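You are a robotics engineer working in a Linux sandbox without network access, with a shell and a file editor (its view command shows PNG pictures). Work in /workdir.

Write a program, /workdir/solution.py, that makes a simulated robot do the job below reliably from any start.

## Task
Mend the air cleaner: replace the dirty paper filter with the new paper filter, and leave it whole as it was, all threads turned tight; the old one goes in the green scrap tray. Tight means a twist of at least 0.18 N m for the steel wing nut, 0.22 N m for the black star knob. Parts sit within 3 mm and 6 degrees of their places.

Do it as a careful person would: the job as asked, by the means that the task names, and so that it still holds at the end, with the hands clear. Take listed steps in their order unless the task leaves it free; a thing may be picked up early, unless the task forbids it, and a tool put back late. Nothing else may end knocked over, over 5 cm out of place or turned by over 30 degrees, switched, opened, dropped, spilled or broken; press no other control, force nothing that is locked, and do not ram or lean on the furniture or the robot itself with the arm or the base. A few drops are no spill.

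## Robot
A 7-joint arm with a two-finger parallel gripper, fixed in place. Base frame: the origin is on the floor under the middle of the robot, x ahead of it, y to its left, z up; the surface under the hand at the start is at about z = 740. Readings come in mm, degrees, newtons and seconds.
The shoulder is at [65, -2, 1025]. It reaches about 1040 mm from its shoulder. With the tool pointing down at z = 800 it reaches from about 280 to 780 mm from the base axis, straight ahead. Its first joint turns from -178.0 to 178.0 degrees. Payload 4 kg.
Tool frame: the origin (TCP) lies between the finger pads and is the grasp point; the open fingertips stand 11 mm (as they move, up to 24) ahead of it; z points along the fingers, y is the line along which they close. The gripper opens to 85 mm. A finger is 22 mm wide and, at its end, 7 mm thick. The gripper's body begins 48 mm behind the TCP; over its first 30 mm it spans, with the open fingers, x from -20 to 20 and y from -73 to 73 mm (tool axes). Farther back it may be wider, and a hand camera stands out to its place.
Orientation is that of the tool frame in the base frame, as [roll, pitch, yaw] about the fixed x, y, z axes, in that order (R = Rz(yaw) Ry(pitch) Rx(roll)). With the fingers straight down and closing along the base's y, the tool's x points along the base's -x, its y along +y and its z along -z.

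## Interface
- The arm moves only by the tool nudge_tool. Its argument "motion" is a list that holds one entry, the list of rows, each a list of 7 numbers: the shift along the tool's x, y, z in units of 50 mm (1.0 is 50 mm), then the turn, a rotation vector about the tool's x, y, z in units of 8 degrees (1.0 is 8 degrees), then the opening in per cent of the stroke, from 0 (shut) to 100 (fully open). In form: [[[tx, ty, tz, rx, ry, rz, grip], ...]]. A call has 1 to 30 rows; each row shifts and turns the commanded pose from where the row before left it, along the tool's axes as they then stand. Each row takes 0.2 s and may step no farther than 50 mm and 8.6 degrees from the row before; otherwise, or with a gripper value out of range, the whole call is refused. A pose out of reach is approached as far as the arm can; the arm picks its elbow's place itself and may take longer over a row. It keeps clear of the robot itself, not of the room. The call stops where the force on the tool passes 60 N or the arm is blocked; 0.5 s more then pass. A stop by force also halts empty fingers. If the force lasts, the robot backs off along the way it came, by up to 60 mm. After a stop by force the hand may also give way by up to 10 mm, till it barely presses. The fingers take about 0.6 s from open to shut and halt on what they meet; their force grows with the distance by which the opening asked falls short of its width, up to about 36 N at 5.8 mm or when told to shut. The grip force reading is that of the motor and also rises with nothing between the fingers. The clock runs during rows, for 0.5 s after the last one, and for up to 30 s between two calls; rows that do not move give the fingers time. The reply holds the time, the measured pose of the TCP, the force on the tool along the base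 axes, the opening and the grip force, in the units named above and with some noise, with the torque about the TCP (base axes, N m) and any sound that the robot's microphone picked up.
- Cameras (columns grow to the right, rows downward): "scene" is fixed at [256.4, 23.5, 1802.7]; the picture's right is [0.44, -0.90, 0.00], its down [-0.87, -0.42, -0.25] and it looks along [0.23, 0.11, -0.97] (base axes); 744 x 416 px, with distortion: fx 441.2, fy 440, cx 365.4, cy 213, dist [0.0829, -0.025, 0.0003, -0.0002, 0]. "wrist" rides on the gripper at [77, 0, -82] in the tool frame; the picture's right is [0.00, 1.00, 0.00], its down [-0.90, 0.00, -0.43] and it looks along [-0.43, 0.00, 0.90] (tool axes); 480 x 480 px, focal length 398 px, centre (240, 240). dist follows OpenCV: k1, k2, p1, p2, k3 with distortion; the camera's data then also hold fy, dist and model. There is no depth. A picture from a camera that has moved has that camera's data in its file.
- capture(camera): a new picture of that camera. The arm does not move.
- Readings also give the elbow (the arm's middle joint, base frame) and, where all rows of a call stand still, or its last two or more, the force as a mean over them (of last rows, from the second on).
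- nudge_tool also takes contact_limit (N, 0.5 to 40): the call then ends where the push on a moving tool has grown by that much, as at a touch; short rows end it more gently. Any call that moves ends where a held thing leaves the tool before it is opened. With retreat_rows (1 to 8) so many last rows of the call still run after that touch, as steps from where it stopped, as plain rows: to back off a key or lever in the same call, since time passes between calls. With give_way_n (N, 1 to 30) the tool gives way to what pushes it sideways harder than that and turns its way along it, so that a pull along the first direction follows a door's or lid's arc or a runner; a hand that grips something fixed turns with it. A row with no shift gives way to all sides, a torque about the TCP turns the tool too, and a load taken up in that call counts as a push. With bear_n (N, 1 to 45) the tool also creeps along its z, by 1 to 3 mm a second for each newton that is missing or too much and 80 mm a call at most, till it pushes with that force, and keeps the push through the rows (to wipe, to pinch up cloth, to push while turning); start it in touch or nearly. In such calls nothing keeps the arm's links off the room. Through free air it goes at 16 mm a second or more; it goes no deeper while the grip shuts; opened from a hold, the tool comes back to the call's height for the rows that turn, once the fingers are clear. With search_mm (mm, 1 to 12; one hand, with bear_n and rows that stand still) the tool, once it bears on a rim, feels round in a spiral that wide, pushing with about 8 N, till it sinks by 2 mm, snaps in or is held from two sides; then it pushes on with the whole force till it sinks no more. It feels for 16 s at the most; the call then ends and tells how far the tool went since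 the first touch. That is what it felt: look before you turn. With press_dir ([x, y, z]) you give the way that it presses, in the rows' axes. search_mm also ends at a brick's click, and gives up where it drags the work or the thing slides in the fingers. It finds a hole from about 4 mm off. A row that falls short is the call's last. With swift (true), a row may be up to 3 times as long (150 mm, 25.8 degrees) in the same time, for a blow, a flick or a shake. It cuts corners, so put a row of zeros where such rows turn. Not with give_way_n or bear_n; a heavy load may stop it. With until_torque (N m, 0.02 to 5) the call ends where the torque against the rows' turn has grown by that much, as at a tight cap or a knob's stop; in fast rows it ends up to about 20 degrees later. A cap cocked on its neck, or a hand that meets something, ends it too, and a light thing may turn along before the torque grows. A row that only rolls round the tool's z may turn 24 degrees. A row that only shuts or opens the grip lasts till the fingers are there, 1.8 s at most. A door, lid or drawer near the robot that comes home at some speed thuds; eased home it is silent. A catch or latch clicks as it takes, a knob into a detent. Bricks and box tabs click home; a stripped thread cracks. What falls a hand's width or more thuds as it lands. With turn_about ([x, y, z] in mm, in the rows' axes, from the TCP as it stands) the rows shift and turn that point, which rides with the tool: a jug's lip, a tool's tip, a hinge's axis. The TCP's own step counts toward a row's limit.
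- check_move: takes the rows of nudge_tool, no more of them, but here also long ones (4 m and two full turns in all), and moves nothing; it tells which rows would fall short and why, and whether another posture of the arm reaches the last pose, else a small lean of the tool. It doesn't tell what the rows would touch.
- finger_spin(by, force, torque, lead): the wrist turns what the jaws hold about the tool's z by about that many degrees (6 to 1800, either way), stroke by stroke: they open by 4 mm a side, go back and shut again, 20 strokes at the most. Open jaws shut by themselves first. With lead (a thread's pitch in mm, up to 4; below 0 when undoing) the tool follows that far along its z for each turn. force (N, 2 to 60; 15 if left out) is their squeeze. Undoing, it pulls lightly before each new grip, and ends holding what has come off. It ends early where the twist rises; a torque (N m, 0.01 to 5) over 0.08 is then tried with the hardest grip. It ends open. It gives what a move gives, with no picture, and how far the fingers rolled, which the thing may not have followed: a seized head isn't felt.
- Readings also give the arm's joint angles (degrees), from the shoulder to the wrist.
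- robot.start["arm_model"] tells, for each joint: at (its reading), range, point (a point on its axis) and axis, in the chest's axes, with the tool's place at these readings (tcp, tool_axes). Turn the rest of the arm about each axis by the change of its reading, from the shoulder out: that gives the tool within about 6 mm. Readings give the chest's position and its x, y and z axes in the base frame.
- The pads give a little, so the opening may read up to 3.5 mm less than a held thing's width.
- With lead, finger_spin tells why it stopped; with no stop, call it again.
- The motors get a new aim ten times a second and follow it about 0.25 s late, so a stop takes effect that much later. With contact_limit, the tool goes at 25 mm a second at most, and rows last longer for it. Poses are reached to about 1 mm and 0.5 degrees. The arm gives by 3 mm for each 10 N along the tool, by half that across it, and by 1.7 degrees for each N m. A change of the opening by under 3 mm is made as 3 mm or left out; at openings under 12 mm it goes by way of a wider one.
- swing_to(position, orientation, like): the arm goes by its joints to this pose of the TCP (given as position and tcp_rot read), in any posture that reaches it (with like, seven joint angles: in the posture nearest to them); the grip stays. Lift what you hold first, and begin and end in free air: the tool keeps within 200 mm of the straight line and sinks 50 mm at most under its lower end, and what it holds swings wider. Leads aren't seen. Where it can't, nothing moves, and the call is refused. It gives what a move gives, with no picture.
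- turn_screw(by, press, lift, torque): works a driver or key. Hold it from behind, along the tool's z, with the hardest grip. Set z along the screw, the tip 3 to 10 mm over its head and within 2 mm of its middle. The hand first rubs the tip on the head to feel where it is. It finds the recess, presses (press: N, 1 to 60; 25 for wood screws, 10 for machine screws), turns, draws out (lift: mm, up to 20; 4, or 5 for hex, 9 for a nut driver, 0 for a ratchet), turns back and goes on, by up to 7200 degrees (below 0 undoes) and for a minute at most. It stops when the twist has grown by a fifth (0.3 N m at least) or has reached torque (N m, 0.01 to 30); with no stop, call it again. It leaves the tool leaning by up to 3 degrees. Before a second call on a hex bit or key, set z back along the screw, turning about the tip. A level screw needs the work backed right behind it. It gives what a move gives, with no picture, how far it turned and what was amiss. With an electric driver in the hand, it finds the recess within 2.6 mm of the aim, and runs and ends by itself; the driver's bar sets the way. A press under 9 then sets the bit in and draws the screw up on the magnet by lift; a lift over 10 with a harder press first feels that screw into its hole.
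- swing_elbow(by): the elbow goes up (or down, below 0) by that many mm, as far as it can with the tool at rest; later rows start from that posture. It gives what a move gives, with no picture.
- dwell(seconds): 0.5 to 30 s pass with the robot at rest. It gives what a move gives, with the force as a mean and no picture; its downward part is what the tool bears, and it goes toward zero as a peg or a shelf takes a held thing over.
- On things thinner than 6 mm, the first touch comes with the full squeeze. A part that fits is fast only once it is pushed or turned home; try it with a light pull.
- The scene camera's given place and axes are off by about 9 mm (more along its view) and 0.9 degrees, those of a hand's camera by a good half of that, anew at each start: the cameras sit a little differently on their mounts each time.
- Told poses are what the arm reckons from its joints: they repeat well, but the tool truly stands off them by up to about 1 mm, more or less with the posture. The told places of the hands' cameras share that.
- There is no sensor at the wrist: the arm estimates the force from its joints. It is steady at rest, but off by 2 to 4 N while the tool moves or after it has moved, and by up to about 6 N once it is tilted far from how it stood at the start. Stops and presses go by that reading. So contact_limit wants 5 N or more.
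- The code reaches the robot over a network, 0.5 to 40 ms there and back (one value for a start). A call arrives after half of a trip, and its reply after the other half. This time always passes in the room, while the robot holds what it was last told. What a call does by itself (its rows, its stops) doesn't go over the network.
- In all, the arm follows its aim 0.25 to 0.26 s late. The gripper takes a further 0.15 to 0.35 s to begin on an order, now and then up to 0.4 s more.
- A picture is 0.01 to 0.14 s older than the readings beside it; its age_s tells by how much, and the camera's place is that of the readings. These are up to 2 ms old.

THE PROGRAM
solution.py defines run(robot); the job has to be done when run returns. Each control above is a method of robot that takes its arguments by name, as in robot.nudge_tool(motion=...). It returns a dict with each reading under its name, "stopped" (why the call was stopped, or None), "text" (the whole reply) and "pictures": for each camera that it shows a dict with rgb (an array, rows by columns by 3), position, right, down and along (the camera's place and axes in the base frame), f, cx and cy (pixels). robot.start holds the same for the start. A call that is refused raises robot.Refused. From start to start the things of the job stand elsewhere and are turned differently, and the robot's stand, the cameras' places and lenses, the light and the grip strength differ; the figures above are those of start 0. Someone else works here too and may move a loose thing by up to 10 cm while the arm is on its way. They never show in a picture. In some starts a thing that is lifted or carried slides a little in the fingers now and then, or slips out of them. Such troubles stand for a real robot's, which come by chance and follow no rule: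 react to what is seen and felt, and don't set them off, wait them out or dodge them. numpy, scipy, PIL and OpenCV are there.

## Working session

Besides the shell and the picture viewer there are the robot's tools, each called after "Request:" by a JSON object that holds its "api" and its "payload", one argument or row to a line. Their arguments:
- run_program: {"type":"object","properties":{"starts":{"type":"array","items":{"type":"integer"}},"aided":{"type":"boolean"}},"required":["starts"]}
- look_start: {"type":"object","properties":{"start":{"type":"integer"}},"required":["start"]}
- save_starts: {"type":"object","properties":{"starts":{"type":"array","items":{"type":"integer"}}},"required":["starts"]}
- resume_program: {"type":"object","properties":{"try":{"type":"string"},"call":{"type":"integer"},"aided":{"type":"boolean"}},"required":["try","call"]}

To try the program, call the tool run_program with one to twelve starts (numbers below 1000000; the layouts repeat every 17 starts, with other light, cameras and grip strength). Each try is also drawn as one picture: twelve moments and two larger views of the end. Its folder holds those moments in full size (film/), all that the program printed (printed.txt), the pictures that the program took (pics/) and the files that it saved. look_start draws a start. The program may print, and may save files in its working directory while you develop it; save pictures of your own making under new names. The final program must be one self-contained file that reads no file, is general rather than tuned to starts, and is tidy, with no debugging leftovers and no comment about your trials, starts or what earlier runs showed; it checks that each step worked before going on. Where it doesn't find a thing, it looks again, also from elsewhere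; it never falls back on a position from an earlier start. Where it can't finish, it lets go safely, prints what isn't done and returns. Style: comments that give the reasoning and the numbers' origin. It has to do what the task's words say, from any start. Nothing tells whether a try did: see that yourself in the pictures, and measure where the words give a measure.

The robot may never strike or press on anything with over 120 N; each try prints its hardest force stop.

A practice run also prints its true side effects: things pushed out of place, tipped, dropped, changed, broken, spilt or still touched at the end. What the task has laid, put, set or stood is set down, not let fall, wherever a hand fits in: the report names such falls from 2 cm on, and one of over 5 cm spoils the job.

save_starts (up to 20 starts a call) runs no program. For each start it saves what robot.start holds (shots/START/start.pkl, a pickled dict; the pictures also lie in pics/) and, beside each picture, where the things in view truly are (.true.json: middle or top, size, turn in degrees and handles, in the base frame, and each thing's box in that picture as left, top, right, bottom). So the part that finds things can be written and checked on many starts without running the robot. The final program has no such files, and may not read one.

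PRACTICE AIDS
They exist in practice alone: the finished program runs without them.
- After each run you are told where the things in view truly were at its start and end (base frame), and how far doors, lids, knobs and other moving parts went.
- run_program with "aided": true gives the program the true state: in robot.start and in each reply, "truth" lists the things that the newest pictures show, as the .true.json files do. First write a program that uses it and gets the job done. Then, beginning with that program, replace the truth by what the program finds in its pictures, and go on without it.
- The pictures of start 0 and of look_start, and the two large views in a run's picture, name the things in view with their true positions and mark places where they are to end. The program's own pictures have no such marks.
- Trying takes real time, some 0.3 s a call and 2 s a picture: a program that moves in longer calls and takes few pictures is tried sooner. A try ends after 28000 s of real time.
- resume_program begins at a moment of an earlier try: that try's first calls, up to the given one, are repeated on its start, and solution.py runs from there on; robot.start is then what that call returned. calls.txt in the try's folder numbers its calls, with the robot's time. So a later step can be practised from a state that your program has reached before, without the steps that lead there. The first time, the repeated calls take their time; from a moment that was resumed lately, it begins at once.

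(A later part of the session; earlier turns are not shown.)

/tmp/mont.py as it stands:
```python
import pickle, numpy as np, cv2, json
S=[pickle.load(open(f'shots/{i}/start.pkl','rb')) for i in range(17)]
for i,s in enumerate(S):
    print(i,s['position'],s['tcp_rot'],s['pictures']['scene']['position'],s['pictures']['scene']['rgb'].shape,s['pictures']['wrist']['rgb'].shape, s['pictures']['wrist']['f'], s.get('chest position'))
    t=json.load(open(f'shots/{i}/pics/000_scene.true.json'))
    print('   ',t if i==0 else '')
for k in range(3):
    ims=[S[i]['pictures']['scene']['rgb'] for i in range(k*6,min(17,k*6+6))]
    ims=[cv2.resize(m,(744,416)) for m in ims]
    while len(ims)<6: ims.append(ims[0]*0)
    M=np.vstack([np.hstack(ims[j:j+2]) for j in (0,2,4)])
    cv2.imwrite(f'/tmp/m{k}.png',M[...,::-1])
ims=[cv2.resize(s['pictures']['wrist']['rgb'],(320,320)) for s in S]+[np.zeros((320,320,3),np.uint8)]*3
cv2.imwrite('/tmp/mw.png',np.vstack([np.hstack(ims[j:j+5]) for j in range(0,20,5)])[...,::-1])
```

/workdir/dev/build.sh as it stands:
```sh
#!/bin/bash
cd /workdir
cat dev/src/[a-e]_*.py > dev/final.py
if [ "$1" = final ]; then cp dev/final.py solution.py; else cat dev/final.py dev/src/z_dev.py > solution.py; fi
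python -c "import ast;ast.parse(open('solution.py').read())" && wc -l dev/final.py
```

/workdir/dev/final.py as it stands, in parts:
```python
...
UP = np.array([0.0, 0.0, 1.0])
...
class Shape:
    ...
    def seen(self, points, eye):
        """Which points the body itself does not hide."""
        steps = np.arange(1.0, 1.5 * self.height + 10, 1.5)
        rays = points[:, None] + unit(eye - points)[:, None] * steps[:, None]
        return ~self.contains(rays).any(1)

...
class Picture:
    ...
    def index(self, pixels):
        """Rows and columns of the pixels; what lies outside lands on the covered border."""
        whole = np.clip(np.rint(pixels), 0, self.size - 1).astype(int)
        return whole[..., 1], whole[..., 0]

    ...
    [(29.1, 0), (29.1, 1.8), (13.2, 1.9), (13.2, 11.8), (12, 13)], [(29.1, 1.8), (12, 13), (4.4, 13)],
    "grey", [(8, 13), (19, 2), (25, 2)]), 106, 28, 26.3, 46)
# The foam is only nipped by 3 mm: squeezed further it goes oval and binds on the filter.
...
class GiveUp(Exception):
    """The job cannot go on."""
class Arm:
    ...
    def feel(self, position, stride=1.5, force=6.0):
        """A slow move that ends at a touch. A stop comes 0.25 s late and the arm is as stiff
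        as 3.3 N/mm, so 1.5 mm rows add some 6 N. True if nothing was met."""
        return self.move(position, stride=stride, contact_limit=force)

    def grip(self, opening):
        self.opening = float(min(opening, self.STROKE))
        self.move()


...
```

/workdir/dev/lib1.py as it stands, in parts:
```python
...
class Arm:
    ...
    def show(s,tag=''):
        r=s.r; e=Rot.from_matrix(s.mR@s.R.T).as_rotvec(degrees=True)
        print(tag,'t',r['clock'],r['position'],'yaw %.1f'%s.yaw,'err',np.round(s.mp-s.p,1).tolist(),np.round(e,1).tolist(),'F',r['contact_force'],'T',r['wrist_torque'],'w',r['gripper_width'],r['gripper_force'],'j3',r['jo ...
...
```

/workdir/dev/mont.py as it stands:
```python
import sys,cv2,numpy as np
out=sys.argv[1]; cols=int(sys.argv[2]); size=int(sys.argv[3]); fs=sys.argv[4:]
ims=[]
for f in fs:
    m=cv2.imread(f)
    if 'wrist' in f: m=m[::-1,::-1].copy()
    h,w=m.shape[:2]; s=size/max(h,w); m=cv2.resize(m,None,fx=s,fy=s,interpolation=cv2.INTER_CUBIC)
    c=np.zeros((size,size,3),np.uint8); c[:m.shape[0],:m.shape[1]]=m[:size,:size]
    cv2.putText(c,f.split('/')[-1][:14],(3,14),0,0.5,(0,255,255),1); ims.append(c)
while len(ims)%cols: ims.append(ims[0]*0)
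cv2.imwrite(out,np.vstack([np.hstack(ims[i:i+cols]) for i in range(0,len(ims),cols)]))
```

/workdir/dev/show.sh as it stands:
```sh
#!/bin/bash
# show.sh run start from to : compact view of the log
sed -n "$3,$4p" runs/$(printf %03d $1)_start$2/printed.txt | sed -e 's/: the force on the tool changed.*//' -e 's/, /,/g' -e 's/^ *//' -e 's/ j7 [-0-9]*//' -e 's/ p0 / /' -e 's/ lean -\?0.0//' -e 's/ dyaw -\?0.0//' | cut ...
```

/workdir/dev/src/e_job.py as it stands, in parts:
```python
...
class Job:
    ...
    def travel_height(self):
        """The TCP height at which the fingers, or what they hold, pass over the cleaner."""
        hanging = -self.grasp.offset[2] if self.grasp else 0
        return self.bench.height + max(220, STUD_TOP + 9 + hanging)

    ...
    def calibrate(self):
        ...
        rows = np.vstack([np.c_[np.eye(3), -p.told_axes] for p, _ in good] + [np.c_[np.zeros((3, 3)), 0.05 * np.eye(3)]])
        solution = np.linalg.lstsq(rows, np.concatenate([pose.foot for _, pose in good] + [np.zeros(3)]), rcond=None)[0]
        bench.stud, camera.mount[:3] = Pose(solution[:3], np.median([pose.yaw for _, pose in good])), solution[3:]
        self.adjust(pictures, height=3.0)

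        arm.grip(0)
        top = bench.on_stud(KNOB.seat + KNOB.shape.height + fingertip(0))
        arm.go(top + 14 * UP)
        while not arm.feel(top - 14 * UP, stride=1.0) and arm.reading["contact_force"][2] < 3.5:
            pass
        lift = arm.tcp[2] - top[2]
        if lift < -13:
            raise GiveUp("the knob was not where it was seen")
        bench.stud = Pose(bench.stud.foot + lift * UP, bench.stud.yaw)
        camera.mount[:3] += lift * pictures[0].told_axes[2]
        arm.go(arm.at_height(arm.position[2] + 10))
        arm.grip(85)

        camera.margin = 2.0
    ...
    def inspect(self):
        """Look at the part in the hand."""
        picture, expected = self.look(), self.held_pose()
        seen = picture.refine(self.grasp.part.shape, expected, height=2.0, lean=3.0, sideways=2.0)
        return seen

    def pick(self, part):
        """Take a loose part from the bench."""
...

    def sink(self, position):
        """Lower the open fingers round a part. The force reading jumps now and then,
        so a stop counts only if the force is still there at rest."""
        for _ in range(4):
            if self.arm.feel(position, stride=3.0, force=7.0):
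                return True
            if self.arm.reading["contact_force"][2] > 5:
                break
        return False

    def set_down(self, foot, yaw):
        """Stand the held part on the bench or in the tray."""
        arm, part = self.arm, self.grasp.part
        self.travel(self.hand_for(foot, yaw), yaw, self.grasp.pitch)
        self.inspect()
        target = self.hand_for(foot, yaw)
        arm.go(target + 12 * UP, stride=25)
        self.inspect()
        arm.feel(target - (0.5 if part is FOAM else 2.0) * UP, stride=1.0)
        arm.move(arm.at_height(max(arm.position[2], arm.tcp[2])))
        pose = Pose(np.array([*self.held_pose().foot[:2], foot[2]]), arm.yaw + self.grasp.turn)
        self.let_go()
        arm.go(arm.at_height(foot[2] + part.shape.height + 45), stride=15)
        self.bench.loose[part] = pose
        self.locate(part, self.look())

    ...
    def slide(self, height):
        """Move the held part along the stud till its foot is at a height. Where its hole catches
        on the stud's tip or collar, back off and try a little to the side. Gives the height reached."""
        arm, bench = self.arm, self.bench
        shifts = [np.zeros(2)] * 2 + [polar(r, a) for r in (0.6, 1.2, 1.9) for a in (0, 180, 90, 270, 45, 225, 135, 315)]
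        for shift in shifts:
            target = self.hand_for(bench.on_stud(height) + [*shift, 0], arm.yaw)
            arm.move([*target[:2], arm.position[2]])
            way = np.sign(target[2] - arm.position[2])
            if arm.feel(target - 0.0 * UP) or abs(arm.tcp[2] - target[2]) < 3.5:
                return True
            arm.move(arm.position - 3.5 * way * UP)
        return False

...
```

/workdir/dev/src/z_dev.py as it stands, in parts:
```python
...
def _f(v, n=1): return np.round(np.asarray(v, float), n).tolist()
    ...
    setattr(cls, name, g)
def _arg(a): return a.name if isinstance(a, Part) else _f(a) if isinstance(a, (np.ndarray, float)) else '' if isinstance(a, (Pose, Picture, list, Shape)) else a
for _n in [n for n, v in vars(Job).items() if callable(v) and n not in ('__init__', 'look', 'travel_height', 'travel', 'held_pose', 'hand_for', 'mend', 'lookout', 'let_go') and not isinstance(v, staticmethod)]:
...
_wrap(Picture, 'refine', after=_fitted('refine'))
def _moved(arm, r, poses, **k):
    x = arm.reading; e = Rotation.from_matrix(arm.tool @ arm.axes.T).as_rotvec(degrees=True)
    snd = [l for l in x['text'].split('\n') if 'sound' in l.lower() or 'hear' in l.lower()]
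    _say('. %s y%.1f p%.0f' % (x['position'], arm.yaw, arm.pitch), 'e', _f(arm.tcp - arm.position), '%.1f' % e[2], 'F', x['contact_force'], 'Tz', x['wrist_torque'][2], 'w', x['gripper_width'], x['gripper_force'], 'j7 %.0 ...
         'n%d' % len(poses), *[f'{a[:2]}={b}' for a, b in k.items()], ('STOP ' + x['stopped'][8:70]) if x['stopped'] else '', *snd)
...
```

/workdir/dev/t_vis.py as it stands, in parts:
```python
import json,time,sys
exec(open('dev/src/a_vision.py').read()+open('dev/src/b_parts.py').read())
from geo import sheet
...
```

```bash
cd /workdir && grep -n "pick new" runs/015_start2/printed.txt; n=$(grep -n "pick new" runs/015_start2/printed.txt | cut -d: -f1); dev/show.sh 15 2 $n $((n+34)) | grep -v "choose_hand\|^> inspect\|close_on"; cd runs/015_start0/pics; ls *wrist.png | tail -3; cd ../../015_start2/pics; ls *wrist.png | tail -3; cd /workdir; python dev/mont.py pics/a.png 4 480 $(ls runs/015_start0/pics/*wrist.png | sort -V | tail -2)  $(ls runs/015_start2/pics/*wrist.png | sort -V | tail -2); grep -n "STOP\|False" runs/015_start2/printed.txt | grep -v "w 0.0" | cut -c1-150 | head -30
```

```text
1072:  > pick new filter t=1439
> pick new filter t=1439
. [688.5,-21.2,844.8] y-181.9 e [-0.1,-0.1,-0.4] -0.1 F [-1.0,1.8,1.5] Tz 0.03 w 63.6 0.1 n1 
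. [687.7,-21.1,960.7] y-181.9 e [-0.9,-0.0,0.5] -0.1 F [-0.2,-0.4,2.4] Tz 0.06 w 63.6 0.0 n5 
. [626.9,310.2,960.2] y-180.0 e [0.3,0.9,0.0] -0.2 F [-0.4,0.3,0.8] Tz 0.03 w 63.6 0.2 n9 
> locate new filter  t=1444
#77 find NEW [624.0,307.1,740.2] yaw -0.0 dtool [-2.56,2.21,0.01] S 0.70 T [624.0,307.0] z740.0 y-17.0 t0
. [624.5,307.6,841.8] y-180.0 e [0.5,0.5,0.6] -0.2 F [0.1,0.2,1.1] Tz 0.17 w 63.6 0.1 n3 
> locate new filter  t=1445
#78 find NEW [624.1,306.9,740.2] yaw -0.0 dtool [0.15,0.21,0.0] S 0.86 T [624.0,307.0] z740.0 y-17.0 t0
. [624.2,307.8,828.4] y-180.0 e [0.1,0.9,0.2] -0.2 F [0.3,1.8,2.7] Tz 0.02 w 63.6 0.1 n1 
> sink [624.1,306.9,807.2] t=1446
. [624.3,307.3,806.6] y-180.0 e [0.2,0.4,-0.6] -0.2 F [1.1,0.1,1.0] Tz 0.07 w 63.6 0.0 n7 co=7.0 
< sink True
#79 find NEW [624.4,306.9,740.2] yaw -0.0 dtool [0.3,-0.02,0.0] S 0.90 T [624.0,307.0] z740.0 y-17.0 t0
. [624.4,307.4,806.7] y-180.0 e [0.3,0.5,-0.5] -0.2 F [0.8,0.6,1.1] Tz 0.01 w 42.8 35.5 n1 
#80 refine NEW [624.9,307.6,740.1] yaw -0.0 dtool [0.47,-0.27,0.12] lean 0.5 S 0.92 T [624.0,307.0] z740.0 y-17.0 t0
. [624.0,307.2,960.4] y-180.0 e [-0.1,0.3,0.2] -0.2 F [-0.2,0.4,-0.1] Tz 0.08 w 42.8 35.7 n7 
. [699.4,211.1,962.6] y-161.8 e [-1.2,1.0,2.4] -0.4 F [-3.6,0.8,3.7] Tz 0.01 w 32.3 0.5 n5 
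#81 refine NEW [698.6,211.3,896.3] yaw 18.2 dtool [-0.24,1.04,-0.16] lean 0.4 S 0.03 T [676.0,219.0] z863.0 y31.0 t55
> slide 48.5 t=1453
. [701.0,209.1,959.7] y-161.8 e [0.0,0.0,0.0] 0.0 F [-2.0,2.0,1.0] Tz 0.0 w 20.4 2.9 n1 STOP in row 1: the held thing left the tool; the commanded pose is 
. [700.3,208.4,927.3] y-161.8 e [-0.6,-1.0,-0.0] 0.0 F [-1.3,2.0,2.6] Tz 0.26 w 0.0 28.8 n70 co=6.0 STOP in row 26
. [701.5,208.6,930.3] y-161.8 e [0.6,-0.8,-0.5] 0.0 F [-1.2,0.4,-0.7] Tz 0.13 w 0.0 28.6 n1 
. [701.2,209.8,930.4] y-161.8 e [0.6,-0.3,-0.4] 0.0 F [-1.2,-0.3,-0.9] Tz 0.08 w 0.0 29.2 n1 
. [700.3,209.5,927.2] y-161.8 e [-0.3,-0.6,0.0] 0.0 F [0.1,1.8,0.5] Tz 0.15 w 0.0 29.0 n51 co=6.0 STOP in row 7
. [700.5,209.5,931.0] y-161.8 e [-0.1,-0.6,0.3] 0.0 F [-0.9,0.6,-1.1] Tz 0.02 w 0.0 29.1 n1 
. [701.6,209.9,930.6] y-161.8 e [0.4,-0.2,-0.1] 0.0 F [-0.3,0.2,0.4] Tz 0.06 w 0.0 28.5 n1 
. [701.3,209.8,927.2] y-161.8 e [0.1,-0.3,0.0] 0.0 F [0.4,1.0,1.5] Tz 0.11 w 0.0 28.6 n51 co=6.0 STOP in row 7
. [701.0,209.8,930.5] y-161.8 e [-0.2,-0.3,-0.2] 0.0 F [0.4,1.3,-0.1] Tz -0.05 w 0.0 29.1 n1 
1754_wrist.png
1756_wrist.png
1759_wrist.png
917_wrist.png
919_wrist.png
923_wrist.png
665:  < is_caught False
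725:    . [471.7, 282.0, 810.3] y-145.7 p0 e [1.4, 1.8, 0.0] -0.2 F [0.8, 1.5, 3.5] Tz 0.09 w 71.6 35.3 j7 -1 n14 co=6.0 STOP in row 14: the force on 
923:  < is_caught False
943:    . [559.9, 80.5, 765.5] y-170.9 p0 e [0.2, 0.6, 0.0] 0.2 F [1.8, 1.2, 3.5] Tz 0.16 w 36.8 35.6 j7 -6 n14 co=6.0 STOP in row 11: the force on th
1050:    . [701.6, 210.6, 867.5] y-161.8 p0 e [0.5, 0.3, 0.0] 0.0 F [-1.7, 0.8, 0.4] Tz 0.11 w 42.8 35.5 j7 -1 n80 co=6.0 STOP in row 10: the force on
1065:    . [688.6, -21.3, 811.7] y-181.9 p0 e [0.0, -0.2, 0.0] -0.1 F [0.7, 1.0, 3.5] Tz 0.17 w 42.8 35.8 j7 -0 n14 co=6.0 STOP in row 14: the force o
1098:    . [701.0, 209.1, 959.7] y-161.8 p0 e [0.0, 0.0, 0.0] 0.0 F [-2.0, 2.0, 1.0] Tz 0.0 w 20.4 2.9 j7 -0 n1 STOP in row 1: the held thing left the
1176:  < slide False
```

View /workdir/pics/a.png

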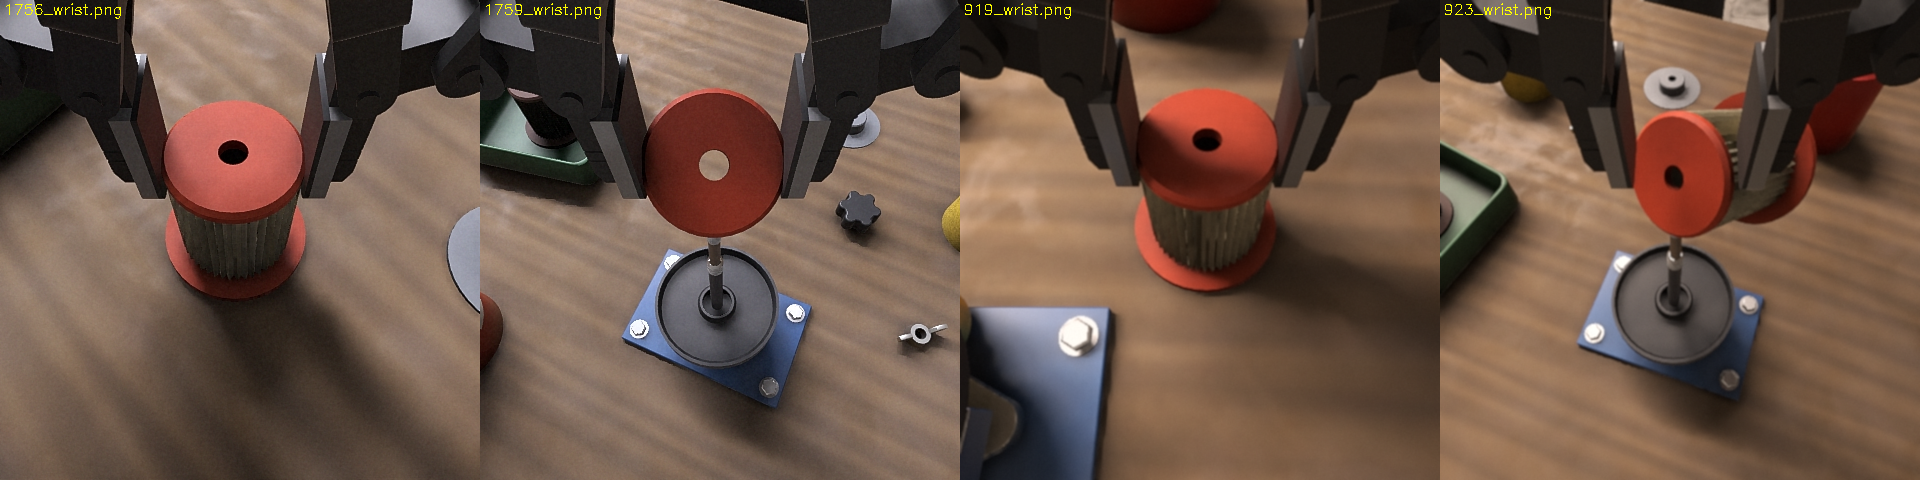

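```bash
cd /workdir && python - <<'E'
p='dev/src/e_job.py'; s=open(p).read()
s=s.replace("hanging = -self.grasp.offset[2] if self.grasp else 0","hanging = self.grasp.offset[2] if self.grasp else 0")
s=s.replace("STUD_TOP + 9 + hanging","STUD_TOP + 12 + hanging")
s=s.replace('''        while not arm.feel(top - 14 * UP, stride=1.0) and arm.reading["contact_force"][2] < 3.5:
            pass
''','''        arm.probe(top - 14 * UP, stride=1.0)
''')
a=s.index("    def sink(self, position):"); b=s.index("    def set_down(")
s=s[:a]+'''    def sink(self, position):
        """Lower the open fingers round a part."""
        return self.arm.probe(position, stride=3.0)

'''+s[b:]
s=s.replace('''        return seen

    def pick''','''        if seen.score < 0.4:
            raise GiveUp("lost")
        return seen

    def pick''')
s=s.replace("target - 0.0 * UP","target")
open(p,'w').write(s)
p='dev/src/c_arm.py'; s=open(p).read()
s=s.replace('''    def grip(self, opening):''','''    def probe(self, position, stride):
        """As feel(), but a touch counts only if a second try ends at the same place,
        since the force reading sometimes jumps in free air."""
        for _ in range(5):
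            before = self.tcp
            if self.feel(position, stride):
                return True
            if np.linalg.norm(self.tcp - before) < 1.5:
                break
        return False

    def grip(self, opening):''')
open(p,'w').write(s)
p='dev/src/b_parts.py'; s=open(p).read()
s=s.replace("106, 28, 26.3, 46)","106, 28, 25.3, 46)")
open(p,'w').write(s)
p='dev/src/z_dev.py'; s=open(p).read()
s=s.replace("def _moved(arm, r, poses, **k):\n","def _moved(arm, r, poses, **k):\n    if arm.reading['clock'] > 2000: raise SystemError('time cap')\n")
s=s.replace("return a.name if isinstance(a, Part) else _f(a) if isinstance(a, (np.ndarray, float))","return a.name if isinstance(a, Part) else _f(a) if isinstance(a, (np.ndarray, float)) and np.size(a) < 4")
s=s.replace("def _arg(a): return a.name if isinstance(a, Part) else _f(a) if isinstance(a, (np.ndarray, float)) else '' if isinstance(a, (Pose, Picture, list, Shape))","def _arg(a): return a.name if isinstance(a, Part) else _f(a) if isinstance(a, (np.ndarray, float)) and np.size(a) < 4 else '' if isinstance(a, (Pose, Picture, list, Shape, np.ndarray))")
s=s.replace("isinstance(a, (Pose, Picture, list, Shape))","isinstance(a, (Pose, Picture, list, Shape, np.ndarray))")
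open(p,'w').write(s)
E
dev/build.sh; grep -n "while" dev/final.py
```

```text
1150 dev/final.py
792:        while max((pose.score for pose in poses), default=0) < SURE:
1101:            while not arm.roll(end, sweep=8, until_torque=0.3):
1103:                while arm.yaw > end - 15:
```

Request:
{"api": "run_program", "payload": {
  "starts": [0,1,2,5,6,10],
  "aided": true
}}

```text
start 0: the program ran to its end; ended at 238 s after 141 calls; force stops 0; side effects: none; picture: runs/016_start0/film.png
truly, at the start (base frame, mm): new paper filter middle [392.0, 158.0, 768.0], turned 170.0 degrees; red filter cover middle [550.0, 210.0, 842.0], turned -90.0 degrees; black star knob middle [550.0, 210.0, 904.0], turned -90.0 degrees; scrap top [435.0, -13.0, 744.0], turned -80.0 degrees
truly, at the end (base frame, mm): new paper filter middle [392.0, 158.0, 768.0], turned 170.0 degrees; red filter cover middle [545.0, 220.0, 864.0], turned -107.0 degrees; black star knob middle [420.0, 281.0, 750.0], turned -81.0 degrees; scrap top [435.0, -13.0, 744.0], turned -80.0 degrees; air cleaner leaflet middle [857.0, 192.0, 873.0], turned -89.0 degrees; green scrap tray middle [435.0, -13.0, 757.0], turned -80.0 degrees
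e [0.2, 0.2, 0.0] 0.0 F [-0.6, 2.1, 1.5] Tz 0.05 w 0.0 28.1 j7 -3 n1 
    . [550.1, 209.9, 944.1] y-157.0 p0 e [0.4, -0.2, -0.2] 0.0 F [-0.7, 1.9, 1.9] Tz -0.1 w 0.0 27.4 j7 -2 n1 
    . [549.8, 210.0, 980.7] y-157.0 p0 e [0.1, -0.1, 1.1] 0.0 F [0.5, 0.7, 1.2] Tz 0.03 w 0.0 27.5 j7 -2 n24 co=6.0 
  < slide True
  > inspect t=238
    #30 refine COVER [549.0, 210.7, 910.6] yaw -0.2 dtool [-0.31, -0.81, -1.14] dyaw -0.0 lean -1.6 S 0.02 T [545.0, 220.0] z799.0 y-107.0 t17
Not done: lost
                                                                                                                                                                                                                                                                                                                                                                                                                                                                                                                                                                                                                                                                                                                                                                                                                                                                                                                                                                                                                                                                                                                                                                                                                                                                                                                                                                                                                                                                                                                                                                                                                                                                                                                                                                                                                                                                                                                                                                                       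                                                                                         
END 238.4

start 1: the program ran to its end; ended at 424 s after 268 calls; force stops 0; side effects: ac wing is still touched; picture: runs/016_start1/film.png
truly, at the start (base frame, mm): new paper filter middle [771.0, 94.0, 768.0], turned -157.0 degrees; red filter cover middle [650.0, 110.0, 842.0], turned -90.0 degrees; black star knob middle [650.0, 110.0, 904.0], turned -90.0 degrees; scrap top [606.0, -51.0, 744.0], turned -91.0 degrees
truly, at the end (base frame, mm): new paper filter middle [771.0, 94.0, 768.0], turned -157.0 degrees; yellow foam sleeve middle [650.0, 110.0, 820.0], turned -90.0 degrees; grey filter retainer middle [650.0, 110.0, 853.0], turned -90.0 degrees; red filter cover middle [571.0, 291.0, 792.0], turned -71.0 degrees; steel wing nut middle [490.0, 60.0, 756.0], turned -82.0 degrees; black star knob middle [511.0, 152.0, 750.0], turned -103.0 degrees; dirty paper filter middle [650.0, 110.0, 818.0], turned -90.0 degrees; scrap top [606.0, -51.0, 744.0], turned -91.0 degrees; green scrap tray middle [606.0, -51.0, 757.0], turned -91.0 degrees
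F [2.0, 1.1, -0.1] Tz 0.06 w 36.9 40.0 j7 -1 n8 
    > inspect t=422
      #50 refine NUT [486.3, 59.1, 932.6] yaw 2260.6 dtool [-2.81, 0.21, 1.03] dyaw 2.3 lean -7.1 S 0.45 T [489.0, 60.0] z931.0 y-82.0 t4
    . [489.7, 60.1, 774.7] y-172.1 p0 e [0.2, 0.2, -1.2] 0.7 F [0.6, 1.2, 2.3] Tz 0.21 w 36.9 40.1 j7 -3 n8 
    > inspect t=424
      #51 refine NUT [487.5, 59.5, 749.1] yaw 2260.8 dtool [-2.91, 0.27, 1.19] dyaw 2.5 lean -7.2 S 0.30 T [490.0, 60.0] z747.0 y-82.0 t4
Not done: lost
                                                                                                                                                                                                                                                                                                                                                                                                                                                                                                                                                                                                                                                                                                                                                                                                                                                                                                                                                                                                                                                                                                                                                                                                                                                                                                                                                                                                                                                                                                                                                                                                                                                                                                                                                                                                                                                                                                                                                                                       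                                                                                         
END 424.4

start 2: the program ran to its end; ended at 611 s after 377 calls; force stops 0; side effects: none; picture: runs/016_start2/film.png
truly, at the start (base frame, mm): new paper filter middle [624.0, 307.0, 768.0], turned -17.0 degrees; red filter cover middle [700.0, 210.0, 842.0], turned -90.0 degrees; black star knob middle [700.0, 210.0, 904.0], turned -90.0 degrees; scrap top [686.0, -22.0, 744.0], turned -101.0 degrees
truly, at the end (base frame, mm): new paper filter middle [700.0, 210.0, 818.0], turned 2.0 degrees; yellow foam sleeve middle [511.0, -10.0, 766.0], turned -109.0 degrees; grey filter retainer middle [460.0, 130.0, 746.0], turned -93.0 degrees; red filter cover middle [470.0, 281.0, 792.0], turned -74.0 degrees; steel wing nut middle [560.0, 80.0, 748.0], turned -84.0 degrees; black star knob middle [559.0, 171.0, 750.0], turned -72.0 degrees; dirty paper filter middle [688.0, -21.0, 772.0], turned -109.0 degrees; green scrap tray middle [686.0, -22.0, 757.0], turned -101.0 degrees; air cleaner leaflet middle [978.0, 106.0, 873.0], turned -105.0 degrees
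0.2, 0.0] 0.1 F [0.2, -1.4, 3.1] Tz 0.11 w 42.8 35.8 j7 -0 n1 
  . [701.0, 209.8, 858.1] y-161.8 p0 e [0.5, -0.2, 0.0] 0.1 F [-0.1, -1.4, 2.7] Tz 0.1 w 63.6 0.0 j7 -0 n1 
  > look_at_stack new filter t=610
    . [700.9, 209.6, 932.2] y-161.8 p0 e [0.4, -0.4, -0.7] 0.2 F [0.8, 0.2, 1.4] Tz -0.09 w 63.6 0.0 j7 -0 n2 
    #81 find NEW [701.0, 210.4, 792.4] yaw -0.0 dtool [0.56, -0.16, -2.05] dyaw -0.0 lean 0.0 S 0.84 T [700.0, 210.0] z790.0 y2.0 t0
Not done: the new filter is not seated
                                                                                                                                                                                                                                                                                                                                                                                                                                                                                                                                                                                                                                                                                                                                                                                                                                                                                                                                                                                                                                                                                                                                                                                                                                                                                                                                                                                                                                                                                                                                                                                                                                                                                                                                                                                                                                                                                                                                                                                       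                                                                                         
END 610.7

start 5: the program ran to its end; ended at 441 s after 278 calls; force stops 0; side effects: ac wing is still touched; picture: runs/016_start5/film.png
truly, at the start (base frame, mm): new paper filter middle [660.0, 111.0, 768.0], turned -125.0 degrees; red filter cover middle [550.0, 60.0, 842.0], turned -90.0 degrees; black star knob middle [550.0, 60.0, 904.0], turned -90.0 degrees; scrap top [610.0, -195.0, 744.0], turned -97.0 degrees
truly, at the end (base frame, mm): new paper filter middle [660.0, 111.0, 768.0], turned -125.0 degrees; yellow foam sleeve middle [550.0, 60.0, 820.0], turned -90.0 degrees; grey filter retainer middle [550.0, 60.0, 853.0], turned -90.0 degrees; red filter cover middle [501.0, 251.0, 792.0], turned -68.0 degrees; steel wing nut middle [550.0, 60.0, 917.0], turned -20.0 degrees; black star knob middle [510.0, -80.0, 750.0], turned -130.0 degrees; dirty paper filter middle [550.0, 60.0, 818.0], turned -90.0 degrees; green scrap tray middle [610.0, -195.0, 757.0], turned -97.0 degrees; air cleaner leaflet middle [885.0, 115.0, 873.0], turned -102.0 degrees
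9 p0 e [0.2, -0.1, 0.2] 0.3 F [1.9, -0.2, 1.2] Tz -0.2 w 36.8 34.2 j7 52 n1 
    . [549.4, 59.7, 904.6] y-107.9 p0 e [-0.4, 0.6, 0.1] 0.3 F [0.9, 0.8, 1.3] Tz -0.18 w 36.8 33.6 j7 52 n1 
    . [550.1, 59.2, 935.0] y-107.9 p0 e [0.3, 0.1, 1.2] 0.2 F [0.4, 1.1, -2.3] Tz -0.22 w 36.8 33.3 j7 53 n20 co=6.0 
  < slide True
  > inspect t=441
    #49 refine NUT [550.9, 60.5, 910.3] yaw 2320.1 dtool [0.54, 0.39, -0.24] dyaw -2.0 lean 4.2 S 0.25 T [550.0, 60.0] z909.0 y-20.0 t0
Not done: lost
                                                                                                                                                                                                                                                                                                                                                                                                                                                                                                                                                                                                                                                                                                                                                                                                                                                                                                                                                                                                                                                                                                                                                                                                                                                                                                                                                                                                                                                                                                                                                                                                                                                                                                                                                                                                                                                                                                                                                                                       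                                                                                         
END 441.4

start 6: the program ran to its end; ended at 590 s after 395 calls; force stops 0; side effects: none; picture: runs/016_start6/film.png
truly, at the start (base frame, mm): new paper filter middle [682.0, 404.0, 768.0], turned -65.0 degrees; red filter cover middle [600.0, 210.0, 842.0], turned -90.0 degrees; black star knob middle [600.0, 210.0, 904.0], turned -90.0 degrees; scrap top [509.0, 1.0, 744.0], turned -78.0 degrees
truly, at the end (base frame, mm): new paper filter middle [694.0, 453.0, 768.0], turned -67.0 degrees; yellow foam sleeve middle [359.0, 330.0, 766.0], turned -63.0 degrees; grey filter retainer middle [360.0, 209.0, 746.0], turned -77.0 degrees; red filter cover middle [500.0, 392.0, 792.0], turned -70.0 degrees; dirty paper filter middle [512.0, 1.0, 772.0], turned -111.0 degrees; air cleaner leaflet middle [877.0, 320.0, 873.0], turned -93.0 degrees
0] z740.0 y-67.0 t0
    . [691.3, 452.7, 830.5] y-150.0 p-24 e [-3.2, 1.2, 2.5] 0.7 F [2.1, 0.0, 0.3] Tz -0.17 w 64.4 0.1 j7 -11 n1 
    > sink [694.5, 451.5, 807.0] t=588
      . [691.6, 453.2, 809.8] y-150.0 p-24 e [-2.9, 1.7, 2.8] 0.7 F [2.5, 0.0, 1.2] Tz -0.04 w 64.4 0.1 j7 -12 n7 co=6.0 
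    < sink True
    #91 find NEW [695.0, 451.5, 740.0] yaw 0.0 dtool [0.44, 0.26, 0.19] dyaw 0.0 lean 0.0 S 0.97 T [694.0, 453.0] z740.0 y-67.0 t0
Not done: the new filter could not be picked up
                                                                                                                                                                                                                                                                                                                                                                                                                                                                                                                                                                                                                                                                                                                                                                                                                                                                                                                                                                                                                                                                                                                                                                                                                                                                                                                                                                                                                                                                                                                                                                                                                                                                                                                                                                                                                                                                                                                                                                                                                                                                                
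END 589.9

start 10: the program ran to its end; ended at 614 s after 385 calls; force stops 0; side effects: none; picture: runs/016_start10/film.png
truly, at the start (base frame, mm): new paper filter middle [793.0, 211.0, 768.0], turned 3.0 degrees; red filter cover middle [650.0, 210.0, 842.0], turned -90.0 degrees; black star knob middle [650.0, 210.0, 904.0], turned -90.0 degrees; scrap top [723.0, 41.0, 744.0], turned -96.0 degrees
truly, at the end (base frame, mm): new paper filter middle [651.0, 210.0, 818.0], turned -23.0 degrees; yellow foam sleeve middle [652.0, 211.0, 935.0], turned -85.0 degrees; grey filter retainer middle [499.0, 379.0, 746.0], turned -69.0 degrees; red filter cover middle [469.0, 130.0, 792.0], turned -92.0 degrees; steel wing nut middle [572.0, 29.0, 748.0], turned -89.0 degrees; black star knob middle [520.0, 281.0, 750.0], turned -88.0 degrees; dirty paper filter middle [725.0, 42.0, 772.0], turned -105.0 degrees; scrap top [723.0, 41.0, 744.0], turned -96.0 degrees; green scrap tray middle [723.0, 41.0, 757.0], turned -96.0 degrees; air cleaner leaflet middle [985.0, 235.0, 873.0], turned -103.0 degrees
6.7] yaw 18.0 dtool [-3.68, -0.19, 3.02] dyaw 0.0 lean -1.4 S 0.80 T [411.0, 267.0] z740.0 y-72.0 t0
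  . [411.0, 267.8, 976.2] y-147.0 p0 e [1.0, -0.4, -0.5] 0.3 F [-1.5, -0.9, -0.6] Tz 0.15 w 53.2 2.2 j7 -8 n7 
  . [651.5, 211.3, 976.8] y-160.4 p0 e [1.3, 0.8, 0.1] 0.3 F [-0.2, -0.8, 0.2] Tz -0.05 w 53.2 1.4 j7 -1 n10 
  > inspect t=614
    #86 refine FOAM [652.4, 210.9, 914.0] yaw 4.6 dtool [0.88, 0.34, 0.37] dyaw 0.0 lean 0.3 S 0.32 T [652.0, 211.0] z909.0 y-85.0 t0
Not done: lost
                                                                                                                                                                                                                                                                                                                                                                                                                                                                                                                                                                                                                                                                                                                                                                                                                                                                                                                                                                                                                                                                                                                                                                                                                                                                                                                                                                                                                                                                                                                                                                                                                                                                                                                                                                                                                                                                                                                                                                                                                                                                                
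END 613.8
```

```bash
cd /workdir; cat > dev/tail.sh <<'E'
#!/bin/bash
# tail.sh run start n [skip] : the last n lines, compact
f=runs/$(printf %03d $1)_start$2/printed.txt; t=$(wc -l < $f); e=$((t-2-${4:-0})); dev/show.sh $1 $2 $((e-$3)) $e | grep -v "choose_hand\|^> inspect\|^< close_on True\|^< sink True"
E
chmod +x dev/tail.sh; echo S0; dev/tail.sh 16 0 24; echo S1; dev/tail.sh 16 1 32; echo S5; dev/tail.sh 16 5 40
```

```text
S0
> look_at_stack cover t=207
. [419.4,279.9,959.9] y-142.1 e [-0.5,0.0,0.1] -0.1 F [-0.2,1.6,1.1] Tz -0.02 w 84.5 0.0 n7 
. [549.9,210.8,958.5] y-156.8 e [0.3,0.8,-1.3] -0.3 F [-0.6,1.5,1.5] Tz -0.03 w 84.5 0.1 n4 
. [550.1,211.0,931.7] y-156.8 e [0.5,1.0,-0.7] -0.2 F [0.5,1.1,0.7] Tz -0.16 w 84.5 0.1 n1 
#27 find COVER [549.4,210.0,789.6] yaw -0.0 dtool [-0.24,-0.06,0.21] S 0.93 T [550.0,210.0] z790.0 y-90.0 t0
. [549.5,210.8,924.9] y-156.8 e [-0.1,0.8,-0.9] -0.2 F [0.4,1.0,1.1] Tz 0.06 w 84.5 0.0 n1 
> sink [549.6,210.0,861.8] t=211
. [549.5,210.7,860.6] y-156.8 e [-0.1,0.7,-1.2] -0.2 F [-0.5,2.3,2.7] Tz 0.04 w 84.5 0.0 n22 co=6.0 
#28 refine COVER [549.7,209.9,789.8] yaw -0.0 dtool [-0.03,0.16,-0.01] S 0.84 T [550.0,210.0] z790.0 y-90.0 t0
> close_on cover  t=216
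. [549.7,210.6,861.0] y-156.8 e [0.1,0.6,-0.8] -0.2 F [-0.1,2.6,2.5] Tz 0.16 w 72.0 35.9 n1 
#29 refine COVER [549.0,210.3,790.2] yaw -0.0 dtool [-0.4,0.1,-0.42] lean -0.3 S 0.84 T [550.0,211.0] z790.0 y-90.0 t0
> slide 168.6 t=218
. [549.7,210.6,861.0] y-156.8 e [0.0,0.5,-0.8] -0.2 F [-0.1,2.6,2.5] Tz 0.2 w 72.0 35.1 n1 
. [549.5,210.7,947.8] y-157.0 e [0.0,0.0,0.0] 0.0 F [-0.1,1.9,0.4] Tz -0.09 w 53.6 2.5 n79 co=6.0 STOP in row 28: the held thing left the tool; the commanded pose is
. [549.7,210.9,944.3] y-157.0 e [0.2,0.2,0.0] 0.0 F [-0.6,2.1,1.5] Tz 0.05 w 0.0 28.1 n1 
. [550.1,209.9,944.1] y-157.0 e [0.4,-0.2,-0.2] 0.0 F [-0.7,1.9,1.9] Tz -0.1 w 0.0 27.4 n1 
. [549.8,210.0,980.7] y-157.0 e [0.1,-0.1,1.1] 0.0 F [0.5,0.7,1.2] Tz 0.03 w 0.0 27.5 n24 co=6.0 
< slide True
#30 refine COVER [549.0,210.7,910.6] yaw -0.2 dtool [-0.31,-0.81,-1.14] lean -1.6 S 0.02 T [545.0,220.0] z799.0 y-107.0 t17
Not done: lost
S1
< is_caught True
. [650.5,110.2,890.5] y-108.7 e [0.0,0.7,-2.0] 0.3 F [0.6,1.1,0.9] Tz 0.09 w 48.4 0.1 n1 
> regrip wing nut  -259.5 t=403
. [650.4,110.0,890.8] y-291.5 e [-0.1,0.5,-1.7] 0.2 F [1.2,0.7,1.4] Tz 0.09 w 48.4 0.1 n15 
#47 find NUT [650.1,108.9,866.4] yaw 2138.9 dtool [0.64,0.08,-0.47] dyaw 0.3 S 0.78 T [650.0,110.0] z866.0 y158.0 t0
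> close_on wing nut  None t=406
. [650.1,110.2,890.8] y-291.5 e [-0.4,0.7,-1.7] 0.3 F [1.3,0.4,1.4] Tz 0.1 w 36.9 39.7 n1 
. [650.2,109.7,891.1] y-111.5 e [-0.3,0.2,-1.4] 0.7 F [0.9,0.9,2.3] Tz -0.06 w 36.9 39.8 n14 
. [650.2,109.6,891.1] y-111.5 e [-0.3,0.1,-2.0] 0.5 F [1.6,0.9,0.9] Tz -0.06 w 36.9 40.2 n1 
> is_caught t=412
. [650.8,110.3,893.2] y-111.5 e [0.3,0.8,-2.4] 0.4 F [0.5,0.7,-0.8] Tz -0.06 w 36.9 39.3 n2 
< is_caught False
#48 refine NUT [651.6,111.2,869.0] yaw 2320.5 dtool [0.61,0.3,-0.24] dyaw 1.6 lean 0.3 S 0.75 T [651.0,111.0] z869.0 y-22.0 t0
> slide 168.6 t=413
. [650.0,110.1,893.0] y-111.5 e [-0.3,1.1,-2.6] 0.5 F [1.5,1.5,-0.3] Tz -0.01 w 36.9 39.7 n1 
. [650.0,109.6,931.3] y-111.5 e [-0.3,0.6,-1.2] 0.4 F [1.6,1.7,-0.1] Tz -0.12 w 36.9 39.4 n25 co=6.0 
< slide True
#49 refine NUT [650.7,109.6,906.6] yaw 2320.3 dtool [-0.33,0.54,0.29] dyaw 1.4 lean -3.3 S 0.85 T [650.0,110.0] z906.0 y-22.0 t4
> park t=419
> set_down [490.0,60.0,739.5] -172.1 t=419
. [649.8,109.6,958.2] y-111.5 e [-0.5,0.6,-1.3] 0.4 F [2.2,1.0,-1.0] Tz 0.01 w 36.9 39.8 n2 
. [488.5,59.6,958.0] y-172.1 e [-1.0,-0.3,-1.5] 0.5 F [2.0,1.1,-0.1] Tz 0.06 w 36.9 40.0 n8 
#50 refine NUT [486.3,59.1,932.6] yaw 2260.6 dtool [-2.81,0.21,1.03] dyaw 2.3 lean -7.1 S 0.45 T [489.0,60.0] z931.0 y-82.0 t4
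. [489.7,60.1,774.7] y-172.1 e [0.2,0.2,-1.2] 0.7 F [0.6,1.2,2.3] Tz 0.21 w 36.9 40.1 n8 
#51 refine NUT [487.5,59.5,749.1] yaw 2260.8 dtool [-2.91,0.27,1.19] dyaw 2.5 lean -7.2 S 0.30 T [490.0,60.0] z747.0 y-82.0 t4
Not done: lost
S5
> is_caught t=406
. [549.8,58.8,892.3] y-109.1 e [-0.3,-1.8,-3.5] 0.3 F [-0.1,-1.7,-3.9] Tz -0.15 w 36.8 33.9 n2 
. [549.8,58.9,892.3] y-109.1 e [-0.3,-1.7,-1.0] 0.3 F [-1.1,-2.0,-0.4] Tz -0.15 w 36.8 33.5 n1 
< is_caught True
. [550.2,60.6,892.1] y-109.1 e [0.1,0.0,-1.2] 0.3 F [0.4,0.1,0.4] Tz -0.18 w 47.6 0.1 n1 
> regrip wing nut  -262.9 t=408
. [550.0,61.7,891.7] y-291.6 e [-0.1,1.1,-1.6] 0.1 F [1.1,1.3,0.4] Tz -0.08 w 47.6 0.0 n15 
#47 find NUT [550.2,59.9,867.0] yaw 2142.1 dtool [0.66,-0.29,0.27] dyaw 3.7 S 0.80 T [550.0,60.0] z866.0 y160.0 t0
. [550.0,61.7,891.6] y-287.9 e [-0.1,1.1,-1.7] 0.1 F [1.3,0.1,-0.3] Tz -0.1 w 47.6 0.1 n1 
> close_on wing nut  None t=413
. [550.4,61.5,891.9] y-287.9 e [0.3,0.9,-1.4] 0.1 F [3.1,0.0,-1.0] Tz -0.1 w 36.8 33.9 n1 
. [550.0,59.1,892.4] y-107.9 e [-0.1,-1.5,-0.9] 0.6 F [-2.0,-3.3,3.0] Tz -0.13 w 36.8 33.6 n14 
. [549.8,59.2,892.4] y-107.9 e [-0.3,-1.4,-1.5] 0.6 F [0.4,-3.4,0.8] Tz -0.12 w 36.8 34.0 n1 
> is_caught t=418
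. [550.1,59.1,894.2] y-107.9 e [-0.0,-1.5,-2.2] 0.6 F [-1.0,-3.3,-1.4] Tz -0.14 w 36.8 34.0 n2 
< is_caught False
#48 refine NUT [550.8,62.2,869.2] yaw 2327.2 dtool [2.29,-0.25,0.04] dyaw 5.0 lean 5.9 S 0.54 T [550.0,60.0] z868.0 y-19.0 t0
> slide 168.6 t=419
. [549.5,60.1,895.5] y-107.9 e [-0.3,0.4,-0.9] 0.4 F [0.9,-0.3,-1.4] Tz -0.16 w 36.8 33.8 n1 
. [549.7,60.3,908.0] y-107.9 e [-0.1,0.6,0.0] 0.2 F [0.6,-0.8,-2.5] Tz -0.19 w 36.8 33.6 n25 co=6.0 STOP in row 12
. [549.9,60.4,904.5] y-107.9 e [0.1,0.7,0.0] 0.3 F [0.9,0.3,0.5] Tz -0.12 w 36.8 34.3 n1 
. [549.8,60.3,904.2] y-107.9 e [-0.0,0.6,-0.3] 0.2 F [0.9,0.3,0.5] Tz -0.12 w 36.8 33.6 n1 
. [550.1,60.2,908.0] y-107.9 e [0.3,0.5,0.0] 0.3 F [1.5,0.5,-1.5] Tz -0.14 w 36.8 33.3 n20 co=6.0 STOP in row 5
. [549.9,60.5,904.6] y-107.9 e [0.1,0.8,0.1] 0.3 F [-0.7,1.5,0.4] Tz -0.06 w 36.8 34.0 n1 
. [550.0,60.5,904.8] y-107.9 e [-0.4,0.8,0.3] 0.2 F [-0.7,1.4,0.5] Tz -0.06 w 36.8 33.6 n1 
. [550.2,60.4,908.1] y-107.9 e [-0.2,0.7,0.0] 0.2 F [1.8,-1.1,-1.8] Tz -0.06 w 36.8 33.7 n20 co=6.0 STOP in row 5
. [550.3,60.1,904.6] y-107.9 e [-0.1,0.4,0.0] 0.3 F [0.6,0.0,0.0] Tz -0.1 w 36.8 33.9 n1 
. [549.3,60.2,904.6] y-107.9 e [0.1,0.5,0.0] 0.2 F [0.9,0.2,0.3] Tz -0.1 w 36.8 34.5 n1 
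. [549.3,60.2,908.1] y-107.9 e [0.1,0.5,0.0] 0.2 F [0.2,-0.5,-1.8] Tz -0.19 w 36.8 34.0 n20 co=6.0 STOP in row 6
. [549.5,60.1,904.8] y-107.9 e [0.3,0.4,0.2] 0.3 F [1.7,-0.4,0.1] Tz -0.21 w 36.8 33.8 n1 
. [549.5,60.2,904.7] y-107.9 e [-0.3,-0.1,0.1] 0.2 F [1.0,-2.2,0.4] Tz -0.21 w 36.8 33.7 n1 
. [549.9,60.3,908.0] y-107.9 e [0.1,0.0,0.0] 0.3 F [1.1,-0.4,-1.1] Tz -0.22 w 36.8 34.1 n20 co=6.0 STOP in row 6
. [550.0,60.2,904.7] y-107.9 e [0.2,-0.1,0.2] 0.3 F [1.9,-0.2,1.2] Tz -0.2 w 36.8 34.2 n1 
. [549.4,59.7,904.6] y-107.9 e [-0.4,0.6,0.1] 0.3 F [0.9,0.8,1.3] Tz -0.18 w 36.8 33.6 n1 
. [550.1,59.2,935.0] y-107.9 e [0.3,0.1,1.2] 0.2 F [0.4,1.1,-2.3] Tz -0.22 w 36.8 33.3 n20 co=6.0 
< slide True
#49 refine NUT [550.9,60.5,910.3] yaw 2320.1 dtool [0.54,0.39,-0.24] dyaw -2.0 lean 4.2 S 0.25 T [550.0,60.0] z909.0 y-20.0 t0
Not done: lost
```

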